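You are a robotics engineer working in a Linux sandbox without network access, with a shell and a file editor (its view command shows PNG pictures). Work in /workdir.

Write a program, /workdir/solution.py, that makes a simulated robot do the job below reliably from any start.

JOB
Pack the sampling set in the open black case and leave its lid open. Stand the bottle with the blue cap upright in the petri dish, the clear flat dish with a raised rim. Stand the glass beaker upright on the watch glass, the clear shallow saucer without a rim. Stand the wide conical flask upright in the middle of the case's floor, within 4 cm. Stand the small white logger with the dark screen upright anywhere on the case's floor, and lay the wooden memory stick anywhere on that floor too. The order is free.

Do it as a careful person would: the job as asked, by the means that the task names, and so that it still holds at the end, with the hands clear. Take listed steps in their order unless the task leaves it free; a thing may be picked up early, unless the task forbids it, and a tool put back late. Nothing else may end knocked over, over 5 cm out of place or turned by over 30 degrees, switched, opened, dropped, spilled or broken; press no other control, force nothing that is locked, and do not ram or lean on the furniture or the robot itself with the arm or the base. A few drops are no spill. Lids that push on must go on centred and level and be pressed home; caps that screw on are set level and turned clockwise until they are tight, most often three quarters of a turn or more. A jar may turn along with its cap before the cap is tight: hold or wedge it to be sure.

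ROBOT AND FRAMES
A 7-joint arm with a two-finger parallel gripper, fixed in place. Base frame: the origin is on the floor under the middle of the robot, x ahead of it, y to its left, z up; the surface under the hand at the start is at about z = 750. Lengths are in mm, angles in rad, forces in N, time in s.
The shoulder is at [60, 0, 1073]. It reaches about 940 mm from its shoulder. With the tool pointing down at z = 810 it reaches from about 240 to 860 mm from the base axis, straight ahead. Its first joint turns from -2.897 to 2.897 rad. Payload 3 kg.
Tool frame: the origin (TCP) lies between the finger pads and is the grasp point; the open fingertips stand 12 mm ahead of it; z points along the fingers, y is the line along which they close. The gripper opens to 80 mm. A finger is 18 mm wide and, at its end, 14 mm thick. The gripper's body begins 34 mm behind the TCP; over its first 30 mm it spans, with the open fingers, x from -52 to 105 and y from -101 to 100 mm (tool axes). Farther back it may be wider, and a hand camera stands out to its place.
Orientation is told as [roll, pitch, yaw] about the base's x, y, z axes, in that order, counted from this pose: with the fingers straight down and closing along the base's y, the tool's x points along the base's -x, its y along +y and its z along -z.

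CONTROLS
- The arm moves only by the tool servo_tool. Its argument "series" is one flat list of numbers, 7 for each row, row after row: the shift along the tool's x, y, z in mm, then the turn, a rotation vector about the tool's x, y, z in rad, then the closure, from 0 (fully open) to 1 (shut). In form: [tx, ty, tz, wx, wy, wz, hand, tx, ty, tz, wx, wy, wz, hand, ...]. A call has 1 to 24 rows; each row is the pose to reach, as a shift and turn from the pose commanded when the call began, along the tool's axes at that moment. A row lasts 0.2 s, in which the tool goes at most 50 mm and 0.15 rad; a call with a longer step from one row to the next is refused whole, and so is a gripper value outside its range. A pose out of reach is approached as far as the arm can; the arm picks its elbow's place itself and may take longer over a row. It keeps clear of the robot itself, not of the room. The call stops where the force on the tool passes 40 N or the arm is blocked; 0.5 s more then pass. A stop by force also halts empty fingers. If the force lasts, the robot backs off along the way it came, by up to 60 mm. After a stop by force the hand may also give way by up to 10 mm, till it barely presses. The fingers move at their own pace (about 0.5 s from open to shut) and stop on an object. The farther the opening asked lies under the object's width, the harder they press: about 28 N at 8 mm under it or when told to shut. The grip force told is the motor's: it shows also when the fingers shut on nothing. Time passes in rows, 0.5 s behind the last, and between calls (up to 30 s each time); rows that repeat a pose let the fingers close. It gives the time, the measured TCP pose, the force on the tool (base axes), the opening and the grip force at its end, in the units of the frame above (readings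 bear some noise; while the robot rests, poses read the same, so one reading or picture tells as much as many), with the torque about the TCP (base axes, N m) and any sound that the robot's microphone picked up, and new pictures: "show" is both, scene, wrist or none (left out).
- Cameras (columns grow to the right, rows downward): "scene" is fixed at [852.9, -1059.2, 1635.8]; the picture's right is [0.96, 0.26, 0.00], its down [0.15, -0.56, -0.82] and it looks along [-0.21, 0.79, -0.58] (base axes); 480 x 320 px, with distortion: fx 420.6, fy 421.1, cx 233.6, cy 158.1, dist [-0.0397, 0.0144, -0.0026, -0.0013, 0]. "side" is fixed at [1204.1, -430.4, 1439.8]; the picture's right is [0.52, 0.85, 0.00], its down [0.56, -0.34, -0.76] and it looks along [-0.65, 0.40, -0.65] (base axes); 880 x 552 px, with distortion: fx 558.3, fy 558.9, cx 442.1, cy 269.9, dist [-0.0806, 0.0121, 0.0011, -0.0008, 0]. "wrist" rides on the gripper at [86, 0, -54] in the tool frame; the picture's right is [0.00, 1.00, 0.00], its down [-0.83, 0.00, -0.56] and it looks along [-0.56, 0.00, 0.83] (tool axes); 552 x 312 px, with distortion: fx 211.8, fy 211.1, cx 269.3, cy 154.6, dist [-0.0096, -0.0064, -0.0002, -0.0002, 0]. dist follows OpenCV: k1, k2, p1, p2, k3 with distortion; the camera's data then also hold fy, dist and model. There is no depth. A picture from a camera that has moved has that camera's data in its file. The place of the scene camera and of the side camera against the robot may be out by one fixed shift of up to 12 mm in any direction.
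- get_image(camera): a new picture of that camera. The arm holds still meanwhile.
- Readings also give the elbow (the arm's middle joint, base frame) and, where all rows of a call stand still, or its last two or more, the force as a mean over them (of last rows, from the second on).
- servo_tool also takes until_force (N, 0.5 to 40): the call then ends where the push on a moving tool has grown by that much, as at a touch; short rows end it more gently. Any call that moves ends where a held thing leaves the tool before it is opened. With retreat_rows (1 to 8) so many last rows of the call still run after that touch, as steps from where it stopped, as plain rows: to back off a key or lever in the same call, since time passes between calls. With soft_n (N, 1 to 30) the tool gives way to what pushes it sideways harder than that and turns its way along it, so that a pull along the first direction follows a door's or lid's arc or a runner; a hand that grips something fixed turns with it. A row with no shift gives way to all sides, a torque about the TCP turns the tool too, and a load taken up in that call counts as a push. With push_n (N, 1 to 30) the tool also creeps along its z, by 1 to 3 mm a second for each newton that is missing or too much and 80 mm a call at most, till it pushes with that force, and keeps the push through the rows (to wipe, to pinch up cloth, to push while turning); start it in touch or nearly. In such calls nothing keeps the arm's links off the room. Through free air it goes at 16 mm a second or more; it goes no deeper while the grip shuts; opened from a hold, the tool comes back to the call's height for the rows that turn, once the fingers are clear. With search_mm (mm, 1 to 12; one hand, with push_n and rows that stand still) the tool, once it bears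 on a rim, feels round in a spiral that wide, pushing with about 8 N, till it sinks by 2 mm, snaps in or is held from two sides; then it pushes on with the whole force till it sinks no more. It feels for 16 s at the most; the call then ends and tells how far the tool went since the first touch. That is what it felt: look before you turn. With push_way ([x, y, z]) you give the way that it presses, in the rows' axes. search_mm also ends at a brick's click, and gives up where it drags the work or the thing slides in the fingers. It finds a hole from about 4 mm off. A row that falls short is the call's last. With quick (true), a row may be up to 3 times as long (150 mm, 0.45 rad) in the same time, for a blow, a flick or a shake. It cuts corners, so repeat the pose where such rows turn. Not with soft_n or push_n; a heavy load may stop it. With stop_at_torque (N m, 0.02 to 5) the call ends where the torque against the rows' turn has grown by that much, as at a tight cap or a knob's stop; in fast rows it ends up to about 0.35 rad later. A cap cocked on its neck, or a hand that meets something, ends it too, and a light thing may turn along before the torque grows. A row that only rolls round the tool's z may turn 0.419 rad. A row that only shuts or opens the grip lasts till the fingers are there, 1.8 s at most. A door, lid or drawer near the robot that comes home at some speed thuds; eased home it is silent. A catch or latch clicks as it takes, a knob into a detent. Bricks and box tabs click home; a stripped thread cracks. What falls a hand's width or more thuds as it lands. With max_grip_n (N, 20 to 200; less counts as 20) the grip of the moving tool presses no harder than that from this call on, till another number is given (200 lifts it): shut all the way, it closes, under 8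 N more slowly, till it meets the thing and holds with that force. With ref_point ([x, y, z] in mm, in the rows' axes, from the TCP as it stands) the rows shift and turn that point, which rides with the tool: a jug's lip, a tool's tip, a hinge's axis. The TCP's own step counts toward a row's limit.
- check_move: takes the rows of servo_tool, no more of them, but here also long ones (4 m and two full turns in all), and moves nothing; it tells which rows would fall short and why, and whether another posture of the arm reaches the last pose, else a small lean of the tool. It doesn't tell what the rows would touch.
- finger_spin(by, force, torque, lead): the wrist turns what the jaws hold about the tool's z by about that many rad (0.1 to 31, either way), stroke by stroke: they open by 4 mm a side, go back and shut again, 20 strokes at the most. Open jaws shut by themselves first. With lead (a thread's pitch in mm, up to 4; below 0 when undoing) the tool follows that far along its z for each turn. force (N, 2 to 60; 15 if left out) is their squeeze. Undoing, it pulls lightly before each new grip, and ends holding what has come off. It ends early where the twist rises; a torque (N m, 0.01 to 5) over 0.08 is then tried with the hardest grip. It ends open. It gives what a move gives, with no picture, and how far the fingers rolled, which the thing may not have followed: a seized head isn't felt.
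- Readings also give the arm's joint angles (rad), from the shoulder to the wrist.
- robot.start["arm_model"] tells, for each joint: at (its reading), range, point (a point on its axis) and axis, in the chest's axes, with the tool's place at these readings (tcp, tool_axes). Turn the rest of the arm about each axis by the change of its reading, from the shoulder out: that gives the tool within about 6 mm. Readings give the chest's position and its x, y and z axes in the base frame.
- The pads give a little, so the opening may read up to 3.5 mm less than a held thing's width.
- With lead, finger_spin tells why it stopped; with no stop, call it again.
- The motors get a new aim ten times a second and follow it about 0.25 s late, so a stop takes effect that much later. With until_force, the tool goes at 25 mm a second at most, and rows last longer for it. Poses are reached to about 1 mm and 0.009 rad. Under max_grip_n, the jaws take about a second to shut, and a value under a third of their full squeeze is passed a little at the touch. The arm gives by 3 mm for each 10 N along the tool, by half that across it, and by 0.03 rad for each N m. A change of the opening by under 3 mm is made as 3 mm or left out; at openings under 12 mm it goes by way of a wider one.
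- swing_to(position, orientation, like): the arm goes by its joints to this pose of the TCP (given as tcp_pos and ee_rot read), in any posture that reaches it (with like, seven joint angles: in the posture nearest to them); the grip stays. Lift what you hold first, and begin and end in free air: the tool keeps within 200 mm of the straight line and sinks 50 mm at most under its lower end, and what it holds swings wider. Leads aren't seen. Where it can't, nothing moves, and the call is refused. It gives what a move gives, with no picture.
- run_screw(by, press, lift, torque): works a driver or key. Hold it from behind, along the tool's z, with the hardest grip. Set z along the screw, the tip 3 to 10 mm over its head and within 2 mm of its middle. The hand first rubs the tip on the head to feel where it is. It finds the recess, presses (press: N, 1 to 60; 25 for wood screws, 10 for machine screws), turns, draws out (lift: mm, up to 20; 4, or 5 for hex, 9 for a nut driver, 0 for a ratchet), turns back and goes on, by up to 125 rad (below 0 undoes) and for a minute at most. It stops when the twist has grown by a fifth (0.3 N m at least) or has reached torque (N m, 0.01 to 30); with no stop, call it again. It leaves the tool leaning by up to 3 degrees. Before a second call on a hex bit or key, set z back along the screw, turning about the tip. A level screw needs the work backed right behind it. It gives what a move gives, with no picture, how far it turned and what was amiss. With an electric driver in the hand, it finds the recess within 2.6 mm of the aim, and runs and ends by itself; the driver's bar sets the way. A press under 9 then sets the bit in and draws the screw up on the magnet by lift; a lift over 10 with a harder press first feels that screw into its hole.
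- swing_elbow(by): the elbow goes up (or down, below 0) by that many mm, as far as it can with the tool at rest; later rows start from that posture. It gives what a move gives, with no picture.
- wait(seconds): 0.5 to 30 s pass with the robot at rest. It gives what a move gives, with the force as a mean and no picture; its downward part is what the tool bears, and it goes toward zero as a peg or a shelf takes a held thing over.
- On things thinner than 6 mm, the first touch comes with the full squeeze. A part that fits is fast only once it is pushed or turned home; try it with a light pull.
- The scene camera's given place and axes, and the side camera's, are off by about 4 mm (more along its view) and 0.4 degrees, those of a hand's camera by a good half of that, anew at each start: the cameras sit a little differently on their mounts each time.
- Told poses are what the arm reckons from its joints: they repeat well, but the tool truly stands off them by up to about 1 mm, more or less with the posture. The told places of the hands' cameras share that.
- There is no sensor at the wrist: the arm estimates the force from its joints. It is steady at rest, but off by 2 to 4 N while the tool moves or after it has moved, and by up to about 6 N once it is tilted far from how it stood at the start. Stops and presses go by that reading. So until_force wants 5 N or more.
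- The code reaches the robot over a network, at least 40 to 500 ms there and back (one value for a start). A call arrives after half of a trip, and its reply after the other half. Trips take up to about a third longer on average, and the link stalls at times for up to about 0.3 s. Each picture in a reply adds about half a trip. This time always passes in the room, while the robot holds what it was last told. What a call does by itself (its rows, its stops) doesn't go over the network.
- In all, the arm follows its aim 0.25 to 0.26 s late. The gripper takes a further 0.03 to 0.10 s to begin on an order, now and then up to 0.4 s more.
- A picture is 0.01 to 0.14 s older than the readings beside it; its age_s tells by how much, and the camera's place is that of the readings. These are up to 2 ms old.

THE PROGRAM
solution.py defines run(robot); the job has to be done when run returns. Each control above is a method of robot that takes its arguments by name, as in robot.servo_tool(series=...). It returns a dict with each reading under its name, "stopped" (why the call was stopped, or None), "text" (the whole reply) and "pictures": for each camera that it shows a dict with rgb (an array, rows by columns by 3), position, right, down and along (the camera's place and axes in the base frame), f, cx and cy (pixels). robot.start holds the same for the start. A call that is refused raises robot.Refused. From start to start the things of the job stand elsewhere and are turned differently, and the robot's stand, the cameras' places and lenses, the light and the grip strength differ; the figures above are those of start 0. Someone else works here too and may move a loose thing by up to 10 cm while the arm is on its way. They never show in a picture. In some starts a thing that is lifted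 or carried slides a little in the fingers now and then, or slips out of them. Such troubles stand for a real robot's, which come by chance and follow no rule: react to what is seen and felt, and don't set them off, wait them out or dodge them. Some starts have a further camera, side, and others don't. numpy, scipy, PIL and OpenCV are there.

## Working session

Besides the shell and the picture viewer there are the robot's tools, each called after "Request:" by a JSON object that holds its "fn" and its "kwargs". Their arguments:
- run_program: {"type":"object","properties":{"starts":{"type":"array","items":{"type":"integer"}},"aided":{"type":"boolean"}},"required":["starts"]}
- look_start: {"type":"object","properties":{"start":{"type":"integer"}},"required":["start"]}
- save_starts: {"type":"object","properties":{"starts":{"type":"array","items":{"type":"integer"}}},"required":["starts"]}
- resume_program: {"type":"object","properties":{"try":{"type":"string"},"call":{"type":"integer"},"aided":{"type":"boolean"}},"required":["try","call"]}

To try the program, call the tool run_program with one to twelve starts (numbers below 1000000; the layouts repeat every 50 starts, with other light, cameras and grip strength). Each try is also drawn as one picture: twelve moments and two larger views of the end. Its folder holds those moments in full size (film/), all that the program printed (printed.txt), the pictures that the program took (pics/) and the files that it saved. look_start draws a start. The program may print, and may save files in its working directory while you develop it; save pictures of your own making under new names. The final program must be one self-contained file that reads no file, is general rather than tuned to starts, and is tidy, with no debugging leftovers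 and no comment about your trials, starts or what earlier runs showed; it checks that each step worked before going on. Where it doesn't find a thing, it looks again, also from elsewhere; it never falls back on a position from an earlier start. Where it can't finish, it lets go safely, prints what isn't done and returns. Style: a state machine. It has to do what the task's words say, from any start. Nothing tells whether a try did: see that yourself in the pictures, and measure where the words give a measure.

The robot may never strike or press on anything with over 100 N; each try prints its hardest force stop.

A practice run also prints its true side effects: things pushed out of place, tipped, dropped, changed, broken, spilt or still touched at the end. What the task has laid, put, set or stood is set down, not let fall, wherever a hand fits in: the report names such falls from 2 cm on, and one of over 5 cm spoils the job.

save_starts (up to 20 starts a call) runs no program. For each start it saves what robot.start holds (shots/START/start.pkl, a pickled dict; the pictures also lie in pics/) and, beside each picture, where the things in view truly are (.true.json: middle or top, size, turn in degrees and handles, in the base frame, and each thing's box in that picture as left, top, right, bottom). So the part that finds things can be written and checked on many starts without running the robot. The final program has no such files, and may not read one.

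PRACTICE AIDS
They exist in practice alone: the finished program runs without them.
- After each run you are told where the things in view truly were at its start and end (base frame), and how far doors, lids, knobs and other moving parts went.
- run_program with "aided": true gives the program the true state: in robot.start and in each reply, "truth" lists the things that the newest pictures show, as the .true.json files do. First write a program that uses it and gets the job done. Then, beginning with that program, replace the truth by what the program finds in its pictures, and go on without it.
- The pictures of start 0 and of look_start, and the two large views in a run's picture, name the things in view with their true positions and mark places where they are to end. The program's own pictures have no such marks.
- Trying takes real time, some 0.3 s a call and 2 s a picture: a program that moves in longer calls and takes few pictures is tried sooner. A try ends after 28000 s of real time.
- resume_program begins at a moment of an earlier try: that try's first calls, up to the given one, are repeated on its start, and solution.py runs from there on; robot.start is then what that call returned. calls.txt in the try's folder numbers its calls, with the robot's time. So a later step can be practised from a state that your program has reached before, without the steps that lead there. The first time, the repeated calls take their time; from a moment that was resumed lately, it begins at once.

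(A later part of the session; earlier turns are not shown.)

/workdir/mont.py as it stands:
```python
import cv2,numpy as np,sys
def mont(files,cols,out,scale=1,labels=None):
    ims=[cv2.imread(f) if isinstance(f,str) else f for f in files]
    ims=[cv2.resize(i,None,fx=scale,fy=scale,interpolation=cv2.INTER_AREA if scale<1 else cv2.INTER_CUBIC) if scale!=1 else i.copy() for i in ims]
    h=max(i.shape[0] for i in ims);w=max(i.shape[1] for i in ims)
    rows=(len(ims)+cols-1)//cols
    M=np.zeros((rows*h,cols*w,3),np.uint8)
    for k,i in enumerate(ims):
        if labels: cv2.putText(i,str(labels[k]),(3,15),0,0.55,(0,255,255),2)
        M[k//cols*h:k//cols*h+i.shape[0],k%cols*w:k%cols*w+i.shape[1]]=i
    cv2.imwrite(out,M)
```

```bash
cd /workdir && wc -l src/*.py x/*.py *.py && cat lib.py util.py build.py
```

```text
   188 src/a_arm.py
   116 src/b_shapes.py
   270 src/c_view.py
    64 src/d_find.py
    90 src/e_things.py
   167 src/f_plan.py
   163 src/g_world.py
    75 src/h_robot.py
    83 x/aided.py
    22 x/swing.py
     6 build.py
    20 lib.py
    11 mont.py
  1218 solution.py
    27 t1.py
    14 t2.py
    15 t3.py
    11 t4.py
    26 t5.py
     6 t6.py
    14 t7.py
    14 tab.py
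    39 util.py
  2659 total
import build,time,sys,os
from util import *
exec(compile(build.source(),'all','exec'))
np.set_printoptions(suppress=True,linewidth=200,precision=2)
def sviews(s,cams=('scene','side','wrist')):
    d=start(s);return [View(d['pictures'][c],np.array(d['joint angles']),d['opening'],c=='wrist') for c in cams]
def wrap(a): return (a+np.pi)%(2*np.pi)-np.pi
def truecase(s):
    c,a=casepose(truth(s));return flat_pose(c[0],c[1],750,a)
def shots(run):
    "pictures of a recorded run: dicts with view, tag, truth, tool, opening, n"
    log=pickle.load(open(f'/workdir/runs/{run}/log.pkl','rb'));out=[];last=None
    for n,(name,args,r,tag) in enumerate(log):
        if 'time' in r: last=r
        for c,p in (r.get('pictures') or {}).items():
            v=View(p,np.array(last['joint angles']),last['opening'],c=='wrist')
            out.append(dict(view=v,cam=c,tag=tag or 'start',truth={t['name']:t for t in r.get('truth',[])},n=n,opening=last['opening'],joints=np.array(last['joint angles']),
              tool=pose(Rotation.from_euler("xyz", last["ee_rot"]).as_matrix() @ TOOL_DOWN, last["tcp_pos"])))
    return out
def bgr(v,g=.7): return np.ascontiguousarray(gam(v.rgb[...,::-1].astype(np.uint8),g))
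import pickle,json,glob,cv2,numpy as np
from mont import mont
def truth(s):
    T={}
    for f in glob.glob(f'shots/{s}/pics/*.true.json'):
        for t in json.load(open(f))['things']: T[t['name']]=t
    return T
def start(s): return pickle.load(open(f'shots/{s}/start.pkl','rb'))
def proj(c,P):
    P=np.asarray(P,float)-np.asarray(c['position'])
    x=P@np.asarray(c['right']);y=P@np.asarray(c['down']);z=P@np.asarray(c['along'])
    x=x/z;y=y/z;k1,k2,p1,p2,k3=c.get('dist',[0]*5);r=x*x+y*y
    g=1+k1*r+k2*r*r
    return np.stack([c['cx']+c['f']*(x*g+2*p1*x*y+p2*(r+2*x*x)),c['cy']+c.get('fy',c['f'])*(y*g+p1*(r+2*y*y)+2*p2*x*y)],-1)
def gam(im,g=0.55): return (255*(im/255.)**g).astype(np.uint8)
def casepose(T):
    p=np.array(T['petri dish']['centre'][:2]);
    if 'tool case' in T:
        t=T['tool case'];return np.array(t.get('centre',t.get('top'))[:2]),np.radians(t['yaw'])
    a=np.radians(T['petri dish']['yaw']-90);R=np.array([[np.cos(a),-np.sin(a)],[np.sin(a),np.cos(a)]])
    return p-R@[-90,68],a
def roomT(s):
    "room frame = base frame of start 8; returns R(3x3),t : base = R@room+t"
    T=truth(s%50) if 'space key' in truth(s%50) else truth(s)
    if 'space key' not in T: return None
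    k=np.array(T['space key']['centre']);a=0 if k[1]>400 else -np.pi/4
    R=np.array([[np.cos(a),-np.sin(a),0],[np.sin(a),np.cos(a),0],[0,0,1]])
    return R,k-R@[355,424,771]
def plane(p,o,ex,ey,u0,u1,v0,v1,res=1.,grid=100,g=.6):
    U,V=np.meshgrid(np.arange(u0,u1,res),np.arange(v1,v0,-res))
    P=np.asarray(o)+U[...,None]*np.asarray(ex)+V[...,None]*np.asarray(ey)
    m=proj(p,P).astype(np.float32);D=P-p['position'];z=D@p['along'];m[(z<.45*np.linalg.norm(D,axis=-1))]=-1
    im=gam(cv2.remap(np.ascontiguousarray(p['rgb'][...,::-1]),m[...,0],m[...,1],cv2.INTER_CUBIC),g)
    if grid:
      for u in range(int(np.ceil(u0/grid)*grid),int(u1),grid):
        x=int((u-u0)/res);im[::4,x]=(0,0,255);cv2.putText(im,str(u),(x+2,im.shape[0]-4),0,.4,(0,255,255),1)
      for v in range(int(np.ceil((v0+1)/grid)*grid),int(v1),grid):
        y=int((v1-v)/res);im[y,::4]=(0,0,255);cv2.putText(im,str(v),(2,y-2),0,.4,(0,255,255),1)
    return im
import glob,sys
def source(): return ''.join(open(f).read() for f in sorted(glob.glob('/workdir/src/*.py')))
if __name__=='__main__':
    s=source()
    for extra in sys.argv[1:]: s+='\n\n'+open(extra).read()
    open('/workdir/solution.py','w').write(s)
```

```bash
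cd /workdir && cat src/a_arm.py src/b_shapes.py
```

```text
import cv2
import numpy as np
from scipy.sparse.csgraph import dijkstra
from scipy.spatial.transform import Rotation


# ---------------------------------------------------------------- geometry

UP = np.array([0.0, 0.0, 1.0])
TOOL_DOWN = np.diag([-1.0, 1.0, -1.0])


def turn(axis, angle):
    """Rotation matrices about the x (0), y (1) or z (2) axis."""
    angle = np.asarray(angle, float)
    i, j = (axis + 1) % 3, (axis + 2) % 3
    m = np.zeros(angle.shape + (3, 3))
    m[..., axis, axis] = 1
    m[..., i, i] = m[..., j, j] = np.cos(angle)
    m[..., j, i] = np.sin(angle)
    m[..., i, j] = -m[..., j, i]
    return m


def pose(rot=np.eye(3), at=(0, 0, 0)):
    """Homogeneous transforms from rotations and positions, broadcast against each other."""
    rot, at = np.asarray(rot, float), np.asarray(at, float)
    m = np.zeros(np.broadcast_shapes(rot.shape[:-2], at.shape[:-1]) + (4, 4))
    m[..., :3, :3], m[..., :3, 3], m[..., 3, 3] = rot, at, 1
    return m


def flat_pose(x, y, z, yaw=0.0):
    return pose(turn(2, yaw), np.stack(np.broadcast_arrays(x, y, z), -1))


def inverse(m):
    rot = np.swapaxes(m[..., :3, :3], -1, -2)
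    return pose(rot, -(rot @ m[..., :3, 3:])[..., 0])


def apply(m, points):
    """Points (n, 3) carried by transforms (..., 4, 4)."""
    return np.asarray(points, float) @ np.swapaxes(m[..., :3, :3], -1, -2) + m[..., None, :3, 3]


def moved(m, shift):
    """The poses shifted along the base axes."""
    return pose(m[..., :3, :3], m[..., :3, 3] + shift)


def yaw_of(m):
    return np.arctan2(m[..., 1, 0], m[..., 0, 0])


def rotvec(rot):
    return Rotation.from_matrix(rot.reshape(-1, 3, 3)).as_rotvec().reshape(rot.shape[:-1])


def from_rotvec(w):
    w = np.asarray(w, float)
    return Rotation.from_rotvec(w.reshape(-1, 3)).as_matrix().reshape(w.shape + (3,))


def between(a, b, share):
    """The pose at that share of the straight way from a to b."""
    w = rotvec(np.swapaxes(a[..., :3, :3], -1, -2) @ b[..., :3, :3])
    return pose(a[..., :3, :3] @ from_rotvec(w * share),
                a[..., :3, 3] + share * (b[..., :3, 3] - a[..., :3, 3]))


def tool_axes(yaw, tilt=0.0):
    """Fingers down, turned by yaw; a positive tilt swings their tips towards the camera's side."""
    return turn(2, yaw) @ turn(1, tilt) @ TOOL_DOWN


def grid(*axes):
    """Every combination of the values, one a row."""
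    return np.stack(np.meshgrid(*axes, indexing="ij"), -1).reshape(-1, len(axes)).astype(float)


# ---------------------------------------------------------------- the arm

SHOULDER = np.array([60.0, 0.0, 1073.0])
QUARTER = np.pi / 2
LINKS = [pose(at=SHOULDER), pose(turn(0, -QUARTER)), pose(turn(0, QUARTER), (0, -316, 0)),
         pose(turn(0, QUARTER), (82.5, 0, 0)), pose(turn(0, -QUARTER), (-82.5, 384, 0)),
         pose(turn(0, QUARTER)), pose(turn(0, QUARTER), (88, 0, 0))]
FLANGE_TO_TCP = pose(turn(2, 0.75 * np.pi), (0, 0, 207))
JOINT_SIGN = np.array([1, 1, 1, -1, 1, -1, 1])
JOINT_ZERO = np.array([0, 0, 0, 0, 0, np.pi, np.pi / 4])
JOINT_LOW = np.array([-2.75, -1.65, -2.75, 0.56, -2.75, -0.48, -3.55])
JOINT_HIGH = np.array([2.75, 1.65, 2.75, 2.96, 2.75, 3.0, 1.98])


def link_frames(q):
    """Frames of the seven links and of the tool, (..., 8, 4, 4), for joint readings (..., 7)."""
    spins = pose(turn(2, np.asarray(q) * JOINT_SIGN + JOINT_ZERO))
    frames, m = [], np.eye(4)
    for k, link in enumerate(LINKS):
        m = m @ link @ spins[..., k, :, :]
        frames.append(m)
    return np.stack(frames + [m @ FLANGE_TO_TCP], -3)


def tool_pose(q):
    return link_frames(q)[..., 7, :, :]


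def solve_joints(goal, q, rounds=25):
    """Least-motion joint angles that bring the tool from q to the goals, and which ones get there."""
    q = np.array(np.broadcast_to(q, goal.shape[:-2] + (7,)))
    size, busy = np.zeros(len(q)), np.arange(len(q))
    for k in range(rounds + 1):
        if not len(busy):
            break
        frames = link_frames(q[busy])
        tool = frames[:, 7]
        error = np.concatenate([(goal[busy, :3, 3] - tool[:, :3, 3]) / 400,
                                rotvec(goal[busy, :3, :3] @ np.swapaxes(tool[:, :3, :3], 1, 2))], 1)
        size[busy] = np.linalg.norm(error, axis=1)
        axes = frames[:, :7, :3, 2] * JOINT_SIGN[:, None]
        lever = (tool[:, None, :3, 3] - frames[:, :7, :3, 3]) / 400
        jac = np.concatenate([np.cross(axes, lever), axes], 2)
        damping = (1e-4 + 0.02 * size[busy])[:, None, None] * np.eye(6)
        step = (jac @ np.linalg.solve(np.swapaxes(jac, 1, 2) @ jac + damping, error[..., None]))[..., 0]
        step /= np.maximum(1, np.abs(step).max(1, keepdims=True) / 0.5)
        q[busy] = np.clip(q[busy] + step, JOINT_LOW, JOINT_HIGH)
        busy = busy[size[busy] > 5e-4]
    return q, size < 2e-3


def natural_joints(goal, swivel=0.0):
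    """Elbow-up postures for the goals, with the elbow swung sideways by about that angle."""
    reach = goal[:, :3, 3] - 207 * goal[:, :3, 2] - SHOULDER
    bearing = np.arctan2(reach[:, 1], reach[:, 0])
    out = np.maximum(np.hypot(reach[:, 0], reach[:, 1]) - 80, 50)
    span = np.clip(np.hypot(out, reach[:, 2]), 250, 712)
    q = np.zeros((len(goal), 7))
    q[:, 3] = 0.467 + np.arccos((span ** 2 - 326.6 ** 2 - 392.8 ** 2) / (2 * 326.6 * 392.8))
    q[:, 1] = np.arctan2(out, reach[:, 2]) - 0.255 - np.arccos(
        (span ** 2 + 326.6 ** 2 - 392.8 ** 2) / (2 * span * 326.6))
    q[:, 0], q[:, 2] = bearing - swivel, swivel
    local = np.einsum("nij,ni->nj", link_frames(q)[:, 3, :3, :3], goal[:, :3, 2])
    q[:, 4] = np.arctan2(-local[:, 2], local[:, 0])
    q[:, 5] = np.arccos(np.clip(local[:, 1], -1, 1))
    rest = np.swapaxes(tool_pose(q)[:, :3, :3], 1, 2) @ goal[:, :3, :3]
    middle = (JOINT_LOW[6] + JOINT_HIGH[6]) / 2
    q[:, 6] = (yaw_of(rest) - middle + np.pi) % (2 * np.pi) - np.pi + middle
    return solve_joints(goal, np.clip(q, JOINT_LOW, JOINT_HIGH))


def balls(points, radius):
    points = np.asarray(points, float).reshape(-1, 3)
    return np.column_stack([points, np.broadcast_to(radius, len(points))])


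ARM_BALLS = {
    2: balls([(0, 0, -110), (40, 30, -50), (82, 55, 0)], 66),
    3: balls([(0, 0, 55), (-40, 45, 30), (-82, 95, 0)], 66),
    4: np.vstack([balls([(0, 0, -220), (0, 25, -175), (0, 30, 0), (0, 78, 0)], 57),
                  balls([(0, 70, -135), (0, 85, -95), (0, 92, -55)], 42)]),
    5: balls([(0, 0, 8), (45, 10, 5), (88, 33, 0), (88, -10, 0)], 52),
    6: np.vstack([balls([(0, 0, 70)], 48), balls([(25, 45, 82), (45, 25, 82), (45, 62, 86), (62, 45, 86)], 26)]),
}
PALM_BALLS = np.vstack([
    balls(grid([-3, 3], np.linspace(-84, 84, 11), [-51]), 18),
    balls(grid([-5, 5], np.linspace(-80, 80, 7), [-76]), 25),
    balls(grid([0], np.linspace(-72, 72, 7), [-98]), 32),
    balls(grid([-42], [-8, 8], [-52, -72]), 14),
    balls([(90, 0, -60)], 22), balls([(72, 0, -74), (55, 0, -86)], 13)])


def hand_balls(opening):
    """The hand as balls in the tool frame."""
    finger = np.vstack([balls(grid([-4, 4], [5, 9], [6.5, -2]), 5.8),
                        balls([(0, 10, -12), (0, 14, -21), (0, 16, -30)], (10, 11, 12))])
    finger[:, 1] += opening / 2
    return np.vstack([finger, finger * (1, -1, 1, 1), PALM_BALLS])


FINGER_BALLS = 22


def arm_balls(frames):
    """Centres (..., n, 3) and radii of the balls that cover the links from the elbow on."""
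    return (np.concatenate([apply(frames[..., k, :, :], b[:, :3]) for k, b in ARM_BALLS.items()], -2),
            np.concatenate([b[:, 3] for b in ARM_BALLS.values()]))


# ---------------------------------------------------------------- solids

class Block:
    """A box between two corners, given in some frame."""

    def __init__(self, low, high, frame=np.eye(4)):
        low, high = np.array(low, float), np.array(high, float)
        self.half = (high - low) / 2
        self.frame = frame @ pose(at=(low + high) / 2)

    def placed(self, frame):
        return Block(-self.half, self.half, frame @ self.frame)

    def local(self, points):
        return (points - self.frame[:3, 3]) @ self.frame[:3, :3]

    def distance(self, points):
        p = self.local(points)
        a, b, c = (np.abs(p[..., k]) - self.half[k] for k in range(3))
        outside = np.sqrt(np.maximum(a, 0) ** 2 + np.maximum(b, 0) ** 2 + np.maximum(c, 0) ** 2)
        return outside + np.minimum(np.maximum(np.maximum(a, b), c), 0)

    def hides(self, eye, points):
        """Whether the block lies between the eye and each point."""
        a = self.local(eye)
        way = self.local(points) - a
        way = np.where(np.abs(way) < 1e-6, 1e-6, way)
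        near, far = (-self.half - a) / way, (self.half - a) / way
        enter, leave = np.minimum(near, far).max(-1), np.maximum(near, far).min(-1)
        return (enter < leave) & (leave > 0) & (enter < 1)


class Cone(Block):
    """A round solid about a frame's z, from one height and radius to another."""

    def __init__(self, z0, z1, r0, r1, frame=np.eye(4)):
        wide = max(r0, r1)
        super().__init__((-wide, -wide, z0), (wide, wide, z1), frame)
        self.radii = r0, r1

    def placed(self, frame):
        return Cone(-self.half[2], self.half[2], *self.radii, frame @ self.frame)

    def distance(self, points):
        p = self.local(points)
        slope = (self.radii[1] - self.radii[0]) / (2 * self.half[2])
        radius = np.mean(self.radii) + slope * np.clip(p[..., 2], -self.half[2], self.half[2])
        a = (np.hypot(p[..., 0], p[..., 1]) - radius) / np.hypot(1, slope)
        b = np.abs(p[..., 2]) - self.half[2]
        return np.hypot(np.maximum(a, 0), np.maximum(b, 0)) + np.minimum(np.maximum(a, b), 0)

    def hides(self, eye, points):
        share = np.linspace(0, 1, 60)[:, None, None]
        return self.distance(eye + share * (points - eye)).min(0) < 0


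def placed(solids, frame):
    return [s.placed(frame) for s in solids]


def clearance(centres, radii, solids, cap=40.0):
    """The least gap, up to cap, between each set of balls (..., n, 3) and the solids."""
    gap = np.full(centres.shape[:-2], cap)
    if not centres.size:
        return gap
    middle = centres.mean(-2)
    spread = (np.linalg.norm(centres - middle[..., None, :], axis=-1) + radii).max(-1)
    for solid in solids:
        near = solid.distance(middle) - spread < gap
        if near.any():
            gap[near] = np.minimum(gap[near], (solid.distance(centres[near]) - radii).min(-1))
    return gap


def ring(radius, z, count=48):
    angle = np.arange(count) * 2 * np.pi / count
    return np.column_stack([radius * np.cos(angle), radius * np.sin(angle), np.full(count, float(z))])


def segment(a, b, count):
    return np.linspace(np.array(a, float), np.array(b, float), count)


# ---------------------------------------------------------------- sizes of the furniture and the case

BENCH_Z = 750.0
BENCH = Block((-2000, -2000, -100), (2000, 2000, 0), pose(at=(0, 0, BENCH_Z)))

# The workstation's frame lies on the bench at the computer's front left corner, y towards the wall.
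COMPUTER_TOP = 96.0
COMPUTER = Block((0, 0, 0), (338, 298, COMPUTER_TOP))
KEYBOARD = Block((-230, -90, 0), (230, 90, 22), flat_pose(70, -108, 0, 0.035))
MONITOR = Block((-150, 0, 0), (480, 50, 385), pose(turn(0, -0.06), (0, 198, 180)))
ANALYSER = Block((-1100, -240, 0), (-350, 420, 460))
WORKSTATION = [
    COMPUTER, MONITOR, ANALYSER,
    Block((-160, -202, 0), (385, -22, 38)),
    Block((140, 215, 0), (205, 280, 300)),
    Block((-1100, -140, 460), (-330, 420, 900)),
    Block((-400, 30, 440), (-120, 420, 900)),
    Block((-400, 250, 0), (1200, 500, 1000)),
    Block((455, -560, 0), (1200, -140, 45)),
    Block((640, -560, 0), (1200, -140, 130)),
]

# The case's frame lies on the bench under its middle, y towards the hinge.
FLOOR_Z = 4.0
CASE_BODY = Block((-145, -125, 0), (145, 125, 40))
CASE_WALLS = [Block((-145, -125, 0), (145, -119, 40)), Block((-145, 119, 0), (145, 125, 40)),
              Block((-145, -125, 0), (-139, 125, 40)), Block((139, -125, 0), (145, 125, 40))]
CASE_FLOOR = Block((-145, -125, -20), (145, 125, FLOOR_Z))
HINGE = pose(turn(0, np.radians(-100)), (0, 125, 58))
LID = Block((-145, -250, -18), (145, 0, 0), HINGE)
LID_CATCH = Block((-40, -262, -18), (40, -250, 0), HINGE)
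```

```bash
cd /workdir && cat src/c_view.py src/d_find.py
```

```text
# ---------------------------------------------------------------- pictures

CAMERA_MOUNT = pose(np.array([[0, -0.827, -0.562], [1, 0, 0], [0, -0.562, 0.827]]), (86, 0, -55))


def blur(image, sigma):
    return cv2.GaussianBlur(image, (0, 0), sigma)


class View:
    """One picture with its camera, and the parts of it that the robot itself doesn't cover."""

    def __init__(self, picture, joints, opening, on_wrist):
        self.on_wrist = on_wrist
        self.told = self.frame = pose(np.array([picture[k] for k in ("right", "down", "along")]).T,
                                      picture["position"])
        self.focal = np.array([picture["f"], picture.get("fy", picture["f"])])
        self.centre = np.array([picture["cx"], picture["cy"]])
        self.dist = np.array(picture.get("dist", np.zeros(5)), float)
        self.rgb = np.asarray(picture["rgb"], np.float32)
        self.free = self.unmasked(link_frames(joints), opening)
        grey = self.rgb.mean(2)
        light = (grey > np.percentile(grey, 80)) & (grey < 250) & (self.free > 0)
        self.white = np.median(self.rgb[light], 0) if light.sum() > 50 else np.full(3, 200.0)
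        self.white *= max(1.0, 150 / self.white.mean())
        self.grey = grey / self.white.mean()

    @property
    def eye(self):
        return self.frame[:3, 3]

    def unmasked(self, frames, opening):
        hand = hand_balls(opening)[:-3]
        centres, radii = apply(frames[7], hand[:, :3]), hand[:, 3] + 1.5
        if not self.on_wrist:
            arm, arm_radii = arm_balls(frames)
            trunk = np.vstack([segment(SHOULDER - 330 * UP, SHOULDER, 6), segment(SHOULDER, frames[2, :3, 3], 5)])
            centres = np.vstack([centres, arm, trunk])
            radii = np.concatenate([radii, arm_radii, np.full(len(trunk), 95.0)])
        free = np.ones(self.rgb.shape[:2], np.float32)
        depth = (centres - self.eye) @ self.frame[:3, 2]
        for pixel, radius, z in zip(self.project(centres), radii, depth):
            if z > 25 and pixel[0] > -5000:
                cv2.circle(free, tuple(int(v) for v in np.round(pixel)), int(radius * self.focal[0] / z + 1), 0, -1)
        free[:2], free[-2:], free[:, :2], free[:, -2:] = 0, 0, 0, 0
        return free

    def project(self, points):
        """Pixels of the points; those well outside the lens's field land far off the picture."""
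        p = (points - self.eye) @ self.frame[:3, :3]
        depth = np.maximum(p[..., 2], 1e-3)
        x, y = p[..., 0] / depth, p[..., 1] / depth
        r = x * x + y * y
        k1, k2, p1, p2, k3 = self.dist
        gain = 1 + r * (k1 + r * (k2 + r * k3))
        bent = np.stack([x * gain + 2 * p1 * x * y + p2 * (r + 2 * x * x),
                         y * gain + 2 * p2 * x * y + p1 * (r + 2 * y * y)], -1)
        return np.where((r < 3)[..., None], self.centre + self.focal * bent, -1e4)

    def on_level(self, pixels, z):
        """Where the pixels' rays meet the level z."""
        matrix = np.array([[self.focal[0], 0, self.centre[0]], [0, self.focal[1], self.centre[1]], [0, 0, 1]])
        flat = cv2.undistortPoints(np.asarray(pixels, float).reshape(-1, 1, 2), matrix, self.dist)[:, 0]
        rays = np.column_stack([flat, np.ones(len(flat))]) @ self.frame[:3, :3].T
        return self.eye + rays * ((z - self.eye[2]) / np.minimum(rays[:, 2], -1e-3))[:, None]

    @staticmethod
    def read(image, pixels):
        """The image's values at the pixels (..., 2), zero outside."""
        flat = pixels.reshape(-1, 2).astype(np.float32)
        spare = 512 - len(flat) % 512
        rows = np.vstack([flat, np.zeros((spare, 2), np.float32)]).reshape(-1, 512, 2)
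        values = cv2.remap(image, rows, None, cv2.INTER_LINEAR).reshape((-1,) + image.shape[2:])
        return values[:len(flat)].reshape(pixels.shape[:-1] + image.shape[2:])

    def sees(self, points, solids=(), pixels=None):
        """Which points lie in the picture, behind neither the robot nor one of the solids."""
        seen = self.read(self.free, self.project(points) if pixels is None else pixels) > 0.99
        for solid in solids:
            if seen.any():
                seen[seen] = ~solid.hides(self.eye, points[seen])
        return seen

    def darkness(self):
        return np.clip((0.62 - blur(self.grey, 0.8)) / 0.3, 0, 1)


class Chart:
    """A level grid of cells round a point, on which pictures are laid flat."""

    def __init__(self, middle, reach, cell):
        self.cell = cell
        steps = np.arange(-round(reach / cell), round(reach / cell) + 1) * cell
        self.xy = np.stack(np.meshgrid(middle[0] + steps, middle[1] + steps), -1)
        self.shape = self.xy.shape[:2]

    def points(self, z):
        return np.dstack([self.xy, np.full(self.shape, z)])

    def lay(self, view, image, z, solids=()):
        """The image as it falls on the level z, and the cells that the view sees."""
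        points = self.points(z)
        pixels = view.project(points)
        return view.read(image, pixels), view.sees(points, solids, pixels).astype(np.float32)

    def gather(self, layer, offsets):
        """For each cell, the sum of the layer at these offsets from it."""
        steps = np.round(np.asarray(offsets)[:, :2] / self.cell).astype(int)
        pad = np.abs(steps).max()
        wide, total = np.pad(layer, pad), np.zeros(self.shape, np.float32)
        for x, y in steps + pad:
            total += wide[y:y + self.shape[0], x:x + self.shape[1]]
        return total

    def peak(self, score):
        at = np.unravel_index(np.argmax(score), self.shape)
        return self.xy[at], float(score[at])


def search_pattern(views, pattern, chart, allowed, count=12):
    """The level poses at which a pattern of (points, weight) best matches the pictures' dark parts."""
    layers = {}
    maps = [view.darkness() - 0.5 for view in views]
    for z in {p[2] for points, _ in pattern for p in points}:
        laid = [chart.lay(view, image, BENCH_Z + z) for view, image in zip(views, maps)]
        layers[z] = sum(value * seen for value, seen in laid) / (sum(seen for _, seen in laid) + 0.5)
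    found = []
    for yaw in np.radians(np.arange(0, 360, 5)):
        score = 0
        for points, weight in pattern:
            turned = points @ turn(2, yaw).T
            for z in set(points[:, 2]):
                score = score + chart.gather(layers[z], turned[points[:, 2] == z]) * weight / len(points)
        (x, y), value = chart.peak(np.where(allowed(yaw), score, -np.inf))
        found.append((value, flat_pose(x, y, BENCH_Z, yaw)))
    return distinct(found, 20, 0.15, count)


def distinct(scored, apart, turned, count):
    """The best of the (score, frame) pairs, leaving out those close to a better one."""
    kept = []
    for score, frame in sorted(scored, key=lambda pair: -pair[0]):
        if len(kept) < count and not any(np.linalg.norm(frame[:3, 3] - other[:3, 3]) < apart
                                         and np.abs(frame[:3, :3] - other[:3, :3]).max() < turned
                                         for _, other in kept):
            kept.append((score, frame))
    return kept


# ---------------------------------------------------------------- fitting outlines to pictures

def block_edges(block, eye, inset=0.0, spacing=12.0, outline=True, skip_axis=None):
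    """Points on a block's edges that face the eye: places, directions, and ways out of the block."""
    local_eye = block.local(eye)
    found = [np.zeros((0, 9))]
    for axis in {0, 1, 2} - {skip_axis}:
        i, j = (axis + 1) % 3, (axis + 2) % 3
        length = block.half[axis] - inset
        for si, sj in grid([-1, 1], [-1, 1]):
            facing = int(si * local_eye[i] > block.half[i]) + int(sj * local_eye[j] > block.half[j])
            if length > 0 and (facing == 1 or (facing == 2 and not outline)):
                rows = np.zeros((int(2 * length / spacing) + 2, 9))
                rows[:, axis], rows[:, 3 + axis] = np.linspace(-length, length, len(rows)), 1
                rows[:, [i, j]], rows[:, [6 + i, 6 + j]] = (si * block.half[i], sj * block.half[j]), (si, sj)
                found.append(rows)
    rows = np.vstack(found)
    rot = block.frame[:3, :3]
    return apply(block.frame, rows[:, :3]), rows[:, 3:6] @ rot.T, rows[:, 6:] @ rot.T


def ring_edges(frame, radius, z, count=48):
    out = ring(1, 0, count) @ frame[:3, :3].T
    return apply(frame, ring(radius, z, count)), np.cross(frame[:3, 2], out), out


def joined(*edges):
    return tuple(np.vstack(part) for part in zip(*edges))


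class Match:
    """For points on a model's edges, the pixels across each edge at which the picture shows it."""

    def __init__(self, view, edges, image, response, reach, solids=()):
        points, along, out = edges
        self.expected = len(points)
        seen = view.sees(points + 0.5 * out, solids)
        points, along, out = points[seen], along[seen], out[seen]
        pixels = view.project(points)
        tangent = view.project(points + along) - pixels
        tangent /= np.linalg.norm(tangent, axis=1, keepdims=True) + 1e-9
        normal = tangent[:, ::-1] * (1, -1)
        normal *= np.where(((view.project(points + out) - pixels) * normal).sum(1) < 0, -1, 1)[:, None]
        steps = np.arange(-2 * reach - 6, 2 * reach + 7) / 2
        across = pixels[:, None] + steps[:, None] * normal[:, None]
        profile = np.mean([view.read(image, across + k * tangent[:, None]) for k in (-1.5, 0, 1.5)], 0)
        strength = response(profile) * (view.read(view.free, across) > 0.99)
        strength = (strength * (1 - 0.4 * (steps / reach) ** 2))[:, 5:-5]
        rows, best = np.arange(len(points)), np.argmax(strength[:, 1:-1], 1) + 1
        left, top, right = (strength[rows, best + k] for k in (-1, 0, 1))
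        shift = steps[5:-5][best] + 0.25 * np.clip((left - right) / np.minimum(left - 2 * top + right, -1e-6), -1, 1)
        self.view, self.points, self.normal = view, points, normal
        self.target = pixels + shift[:, None] * normal
        self.weight = np.clip(top, 0, 1) * (top >= np.maximum(left, right))

    def misses(self, change=np.eye(4)):
        """Pixels by which the points, once moved by the change, lie off what was seen."""
        return ((self.view.project(apply(change, self.points)) - self.target) * self.normal).sum(1)


def slid(profile, k):
    return np.roll(profile, -k, 1)


def step_up(scale):
    """Response to an edge where the image rises on the way out of the model."""
    return lambda p: (slid(p, 2) + slid(p, 3) - slid(p, -2) - slid(p, -3)) / (2 * scale)


def any_step(scale):
    return lambda p: np.abs(step_up(scale)(p))


def line(scale):
    """Response to a thin line that is brighter than both its sides."""
    return lambda p: (p - np.maximum(slid(p, 4), slid(p, -4))) / scale


def robust_step(misses, weight, spreads, soft):
    """The parameter step that makes misses(step) small, with outliers played down."""
    spreads = np.asarray(spreads, float)
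    base = misses(np.zeros(len(spreads)))
    jac = np.column_stack([(misses(1e-3 * row) - base) / 1e-3 for row in np.diag(spreads)])
    step = np.zeros(len(spreads))
    for k in range(6):
        w = weight / (1 + ((base + jac @ step) / (soft * (3 if k < 2 else 1))) ** 2)
        step = -np.linalg.solve(jac.T @ (jac * w[:, None]) + np.eye(len(step)), jac.T @ (w * base))
    return step * spreads


def nudge(frame, step):
    """The change that shifts a frame by step[:3] and turns it about its origin by step[3:]."""
    rot = from_rotvec(step[3:])
    return pose(rot, frame[:3, 3] + step[:3] - rot @ frame[:3, 3])


LEVEL = (20, 20, 0, 0, 0, 0.2)
SLIDE = (20, 20, 0, 0, 0, 0)


def fit(frame, views, matcher, freedom, reaches):
    """Fit a model's frame to the views; also the share of its seen edge points that then agree."""
    free = np.flatnonzero(freedom)
    for reach in reaches:
        matches = [m for view in views for m in matcher(view, frame, reach)]
        weight = np.concatenate([m.weight for m in matches] + [[]])
        if weight.sum() < 3:
            return frame, 0.0

        def change(step):
            return nudge(frame, np.bincount(free, step, 6))

        def misses(step):
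            return np.concatenate([m.misses(change(step)) for m in matches])

        step = robust_step(misses, weight, np.array(freedom)[free], max(0.6, reach / 5))
        agreed = (weight * (np.abs(misses(step)) < 1.2)).sum() / (len(weight) + 10)
        frame = change(step) @ frame
    return frame, float(agreed)


# ---------------------------------------------------------------- finding the workstation and the case

def rectangle(x0, y0, x1, y1, z, count=8):
    corners = [(x0, y0, z), (x1, y0, z), (x1, y1, z), (x0, y1, z), (x0, y0, z)]
    return np.vstack([segment(a, b, count + 1)[:-1] for a, b in zip(corners, corners[1:])])


def lid_points(xs, lengths):
    points = apply(HINGE, grid(xs, -np.array(lengths), [-9]))
    points[:, 2] = np.round(points[:, 2])
    return points


WORKSTATION_PATTERN = [
    (np.vstack([rectangle(-148, -190, 288, -34, 20), segment((-100, -112, 20), (250, -112, 20), 8)]), 1.0),
    (grid([15, 90, 170, 250, 323], [15, 70, 130], [90]), 0.7),
    (np.vstack([segment((-175, -200, 0), (-175, 100, 0), 8), segment((-160, -220, 0), (150, -220, 0), 8),
                segment((-160, 5, 0), (-40, 5, 0), 4)]), -1.0),
    (grid([-290, -230], [-230, -120, 0, 120], [0]), -0.5),
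]
CASE_PATTERN = [
    (np.vstack([rectangle(-133, -113, 133, 113, 20), grid([-60, 60], [-50, 30], [20])]), 1.0),
    (lid_points([-130, -60, 60, 130], [60, 150, 235]), 0.8),
    (np.vstack([segment((-170, 100, 20), (-170, -130, 20), 8), segment((-150, -150, 20), (150, -150, 20), 9),
                segment((170, 100, 20), (170, -130, 20), 8)]), -1.0),
    (np.vstack([lid_points([-170, 170], [60, 150, 235]), lid_points([-120, -60, 0, 60, 120], [280])]), -0.4),
]


def dark_outline(blocks, others=(), inset=15.0):
    """A matcher for the outlines of dark blocks against the light bench."""
    def matcher(view, frame, reach):
        solids = placed(blocks, frame)
        edges = joined(*(block_edges(b, view.eye, inset, skip_axis=2) for b in solids))
        return [Match(view, edges, view.grey, step_up(0.3), reach, solids + list(others))]
    return matcher


def best_dark_fit(views, guesses, matcher):
    """Of the scored guesses, the one that fits best: its frame and its share of agreeing edges."""
    fits = [(score, *fit(frame, views, matcher, LEVEL, (10, 6, 4))) for score, frame in guesses]
    return max(fits, key=lambda f: 0.5 * f[0] + f[2])[1:]


def find_workstation(views):
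    chart = Chart((450, 0), 950, 12)

    def faces_robot(yaw):
        robot = -chart.xy @ turn(2, yaw)[:2, :2]
        return (robot[..., 1] < -350) & (np.linalg.norm(robot, axis=-1) < 1000)

    guesses = search_pattern(views, WORKSTATION_PATTERN, chart, faces_robot)
    return best_dark_fit(views, guesses, dark_outline([KEYBOARD, COMPUTER]))


def find_case(views, workstation):
    chart = Chart((450, 0), 900, 10)
    cells = chart.points(BENCH_Z + 10)
    room = np.min([s.distance(cells) for s in placed([KEYBOARD, COMPUTER, ANALYSER], workstation)], 0)
    allowed = (room > 110) & (np.abs(np.hypot(cells[..., 0], cells[..., 1]) - 650) < 300)
    guesses = search_pattern(views, CASE_PATTERN, chart, lambda yaw: allowed)
    return best_dark_fit(views, guesses, dark_outline([CASE_BODY, LID]))
```

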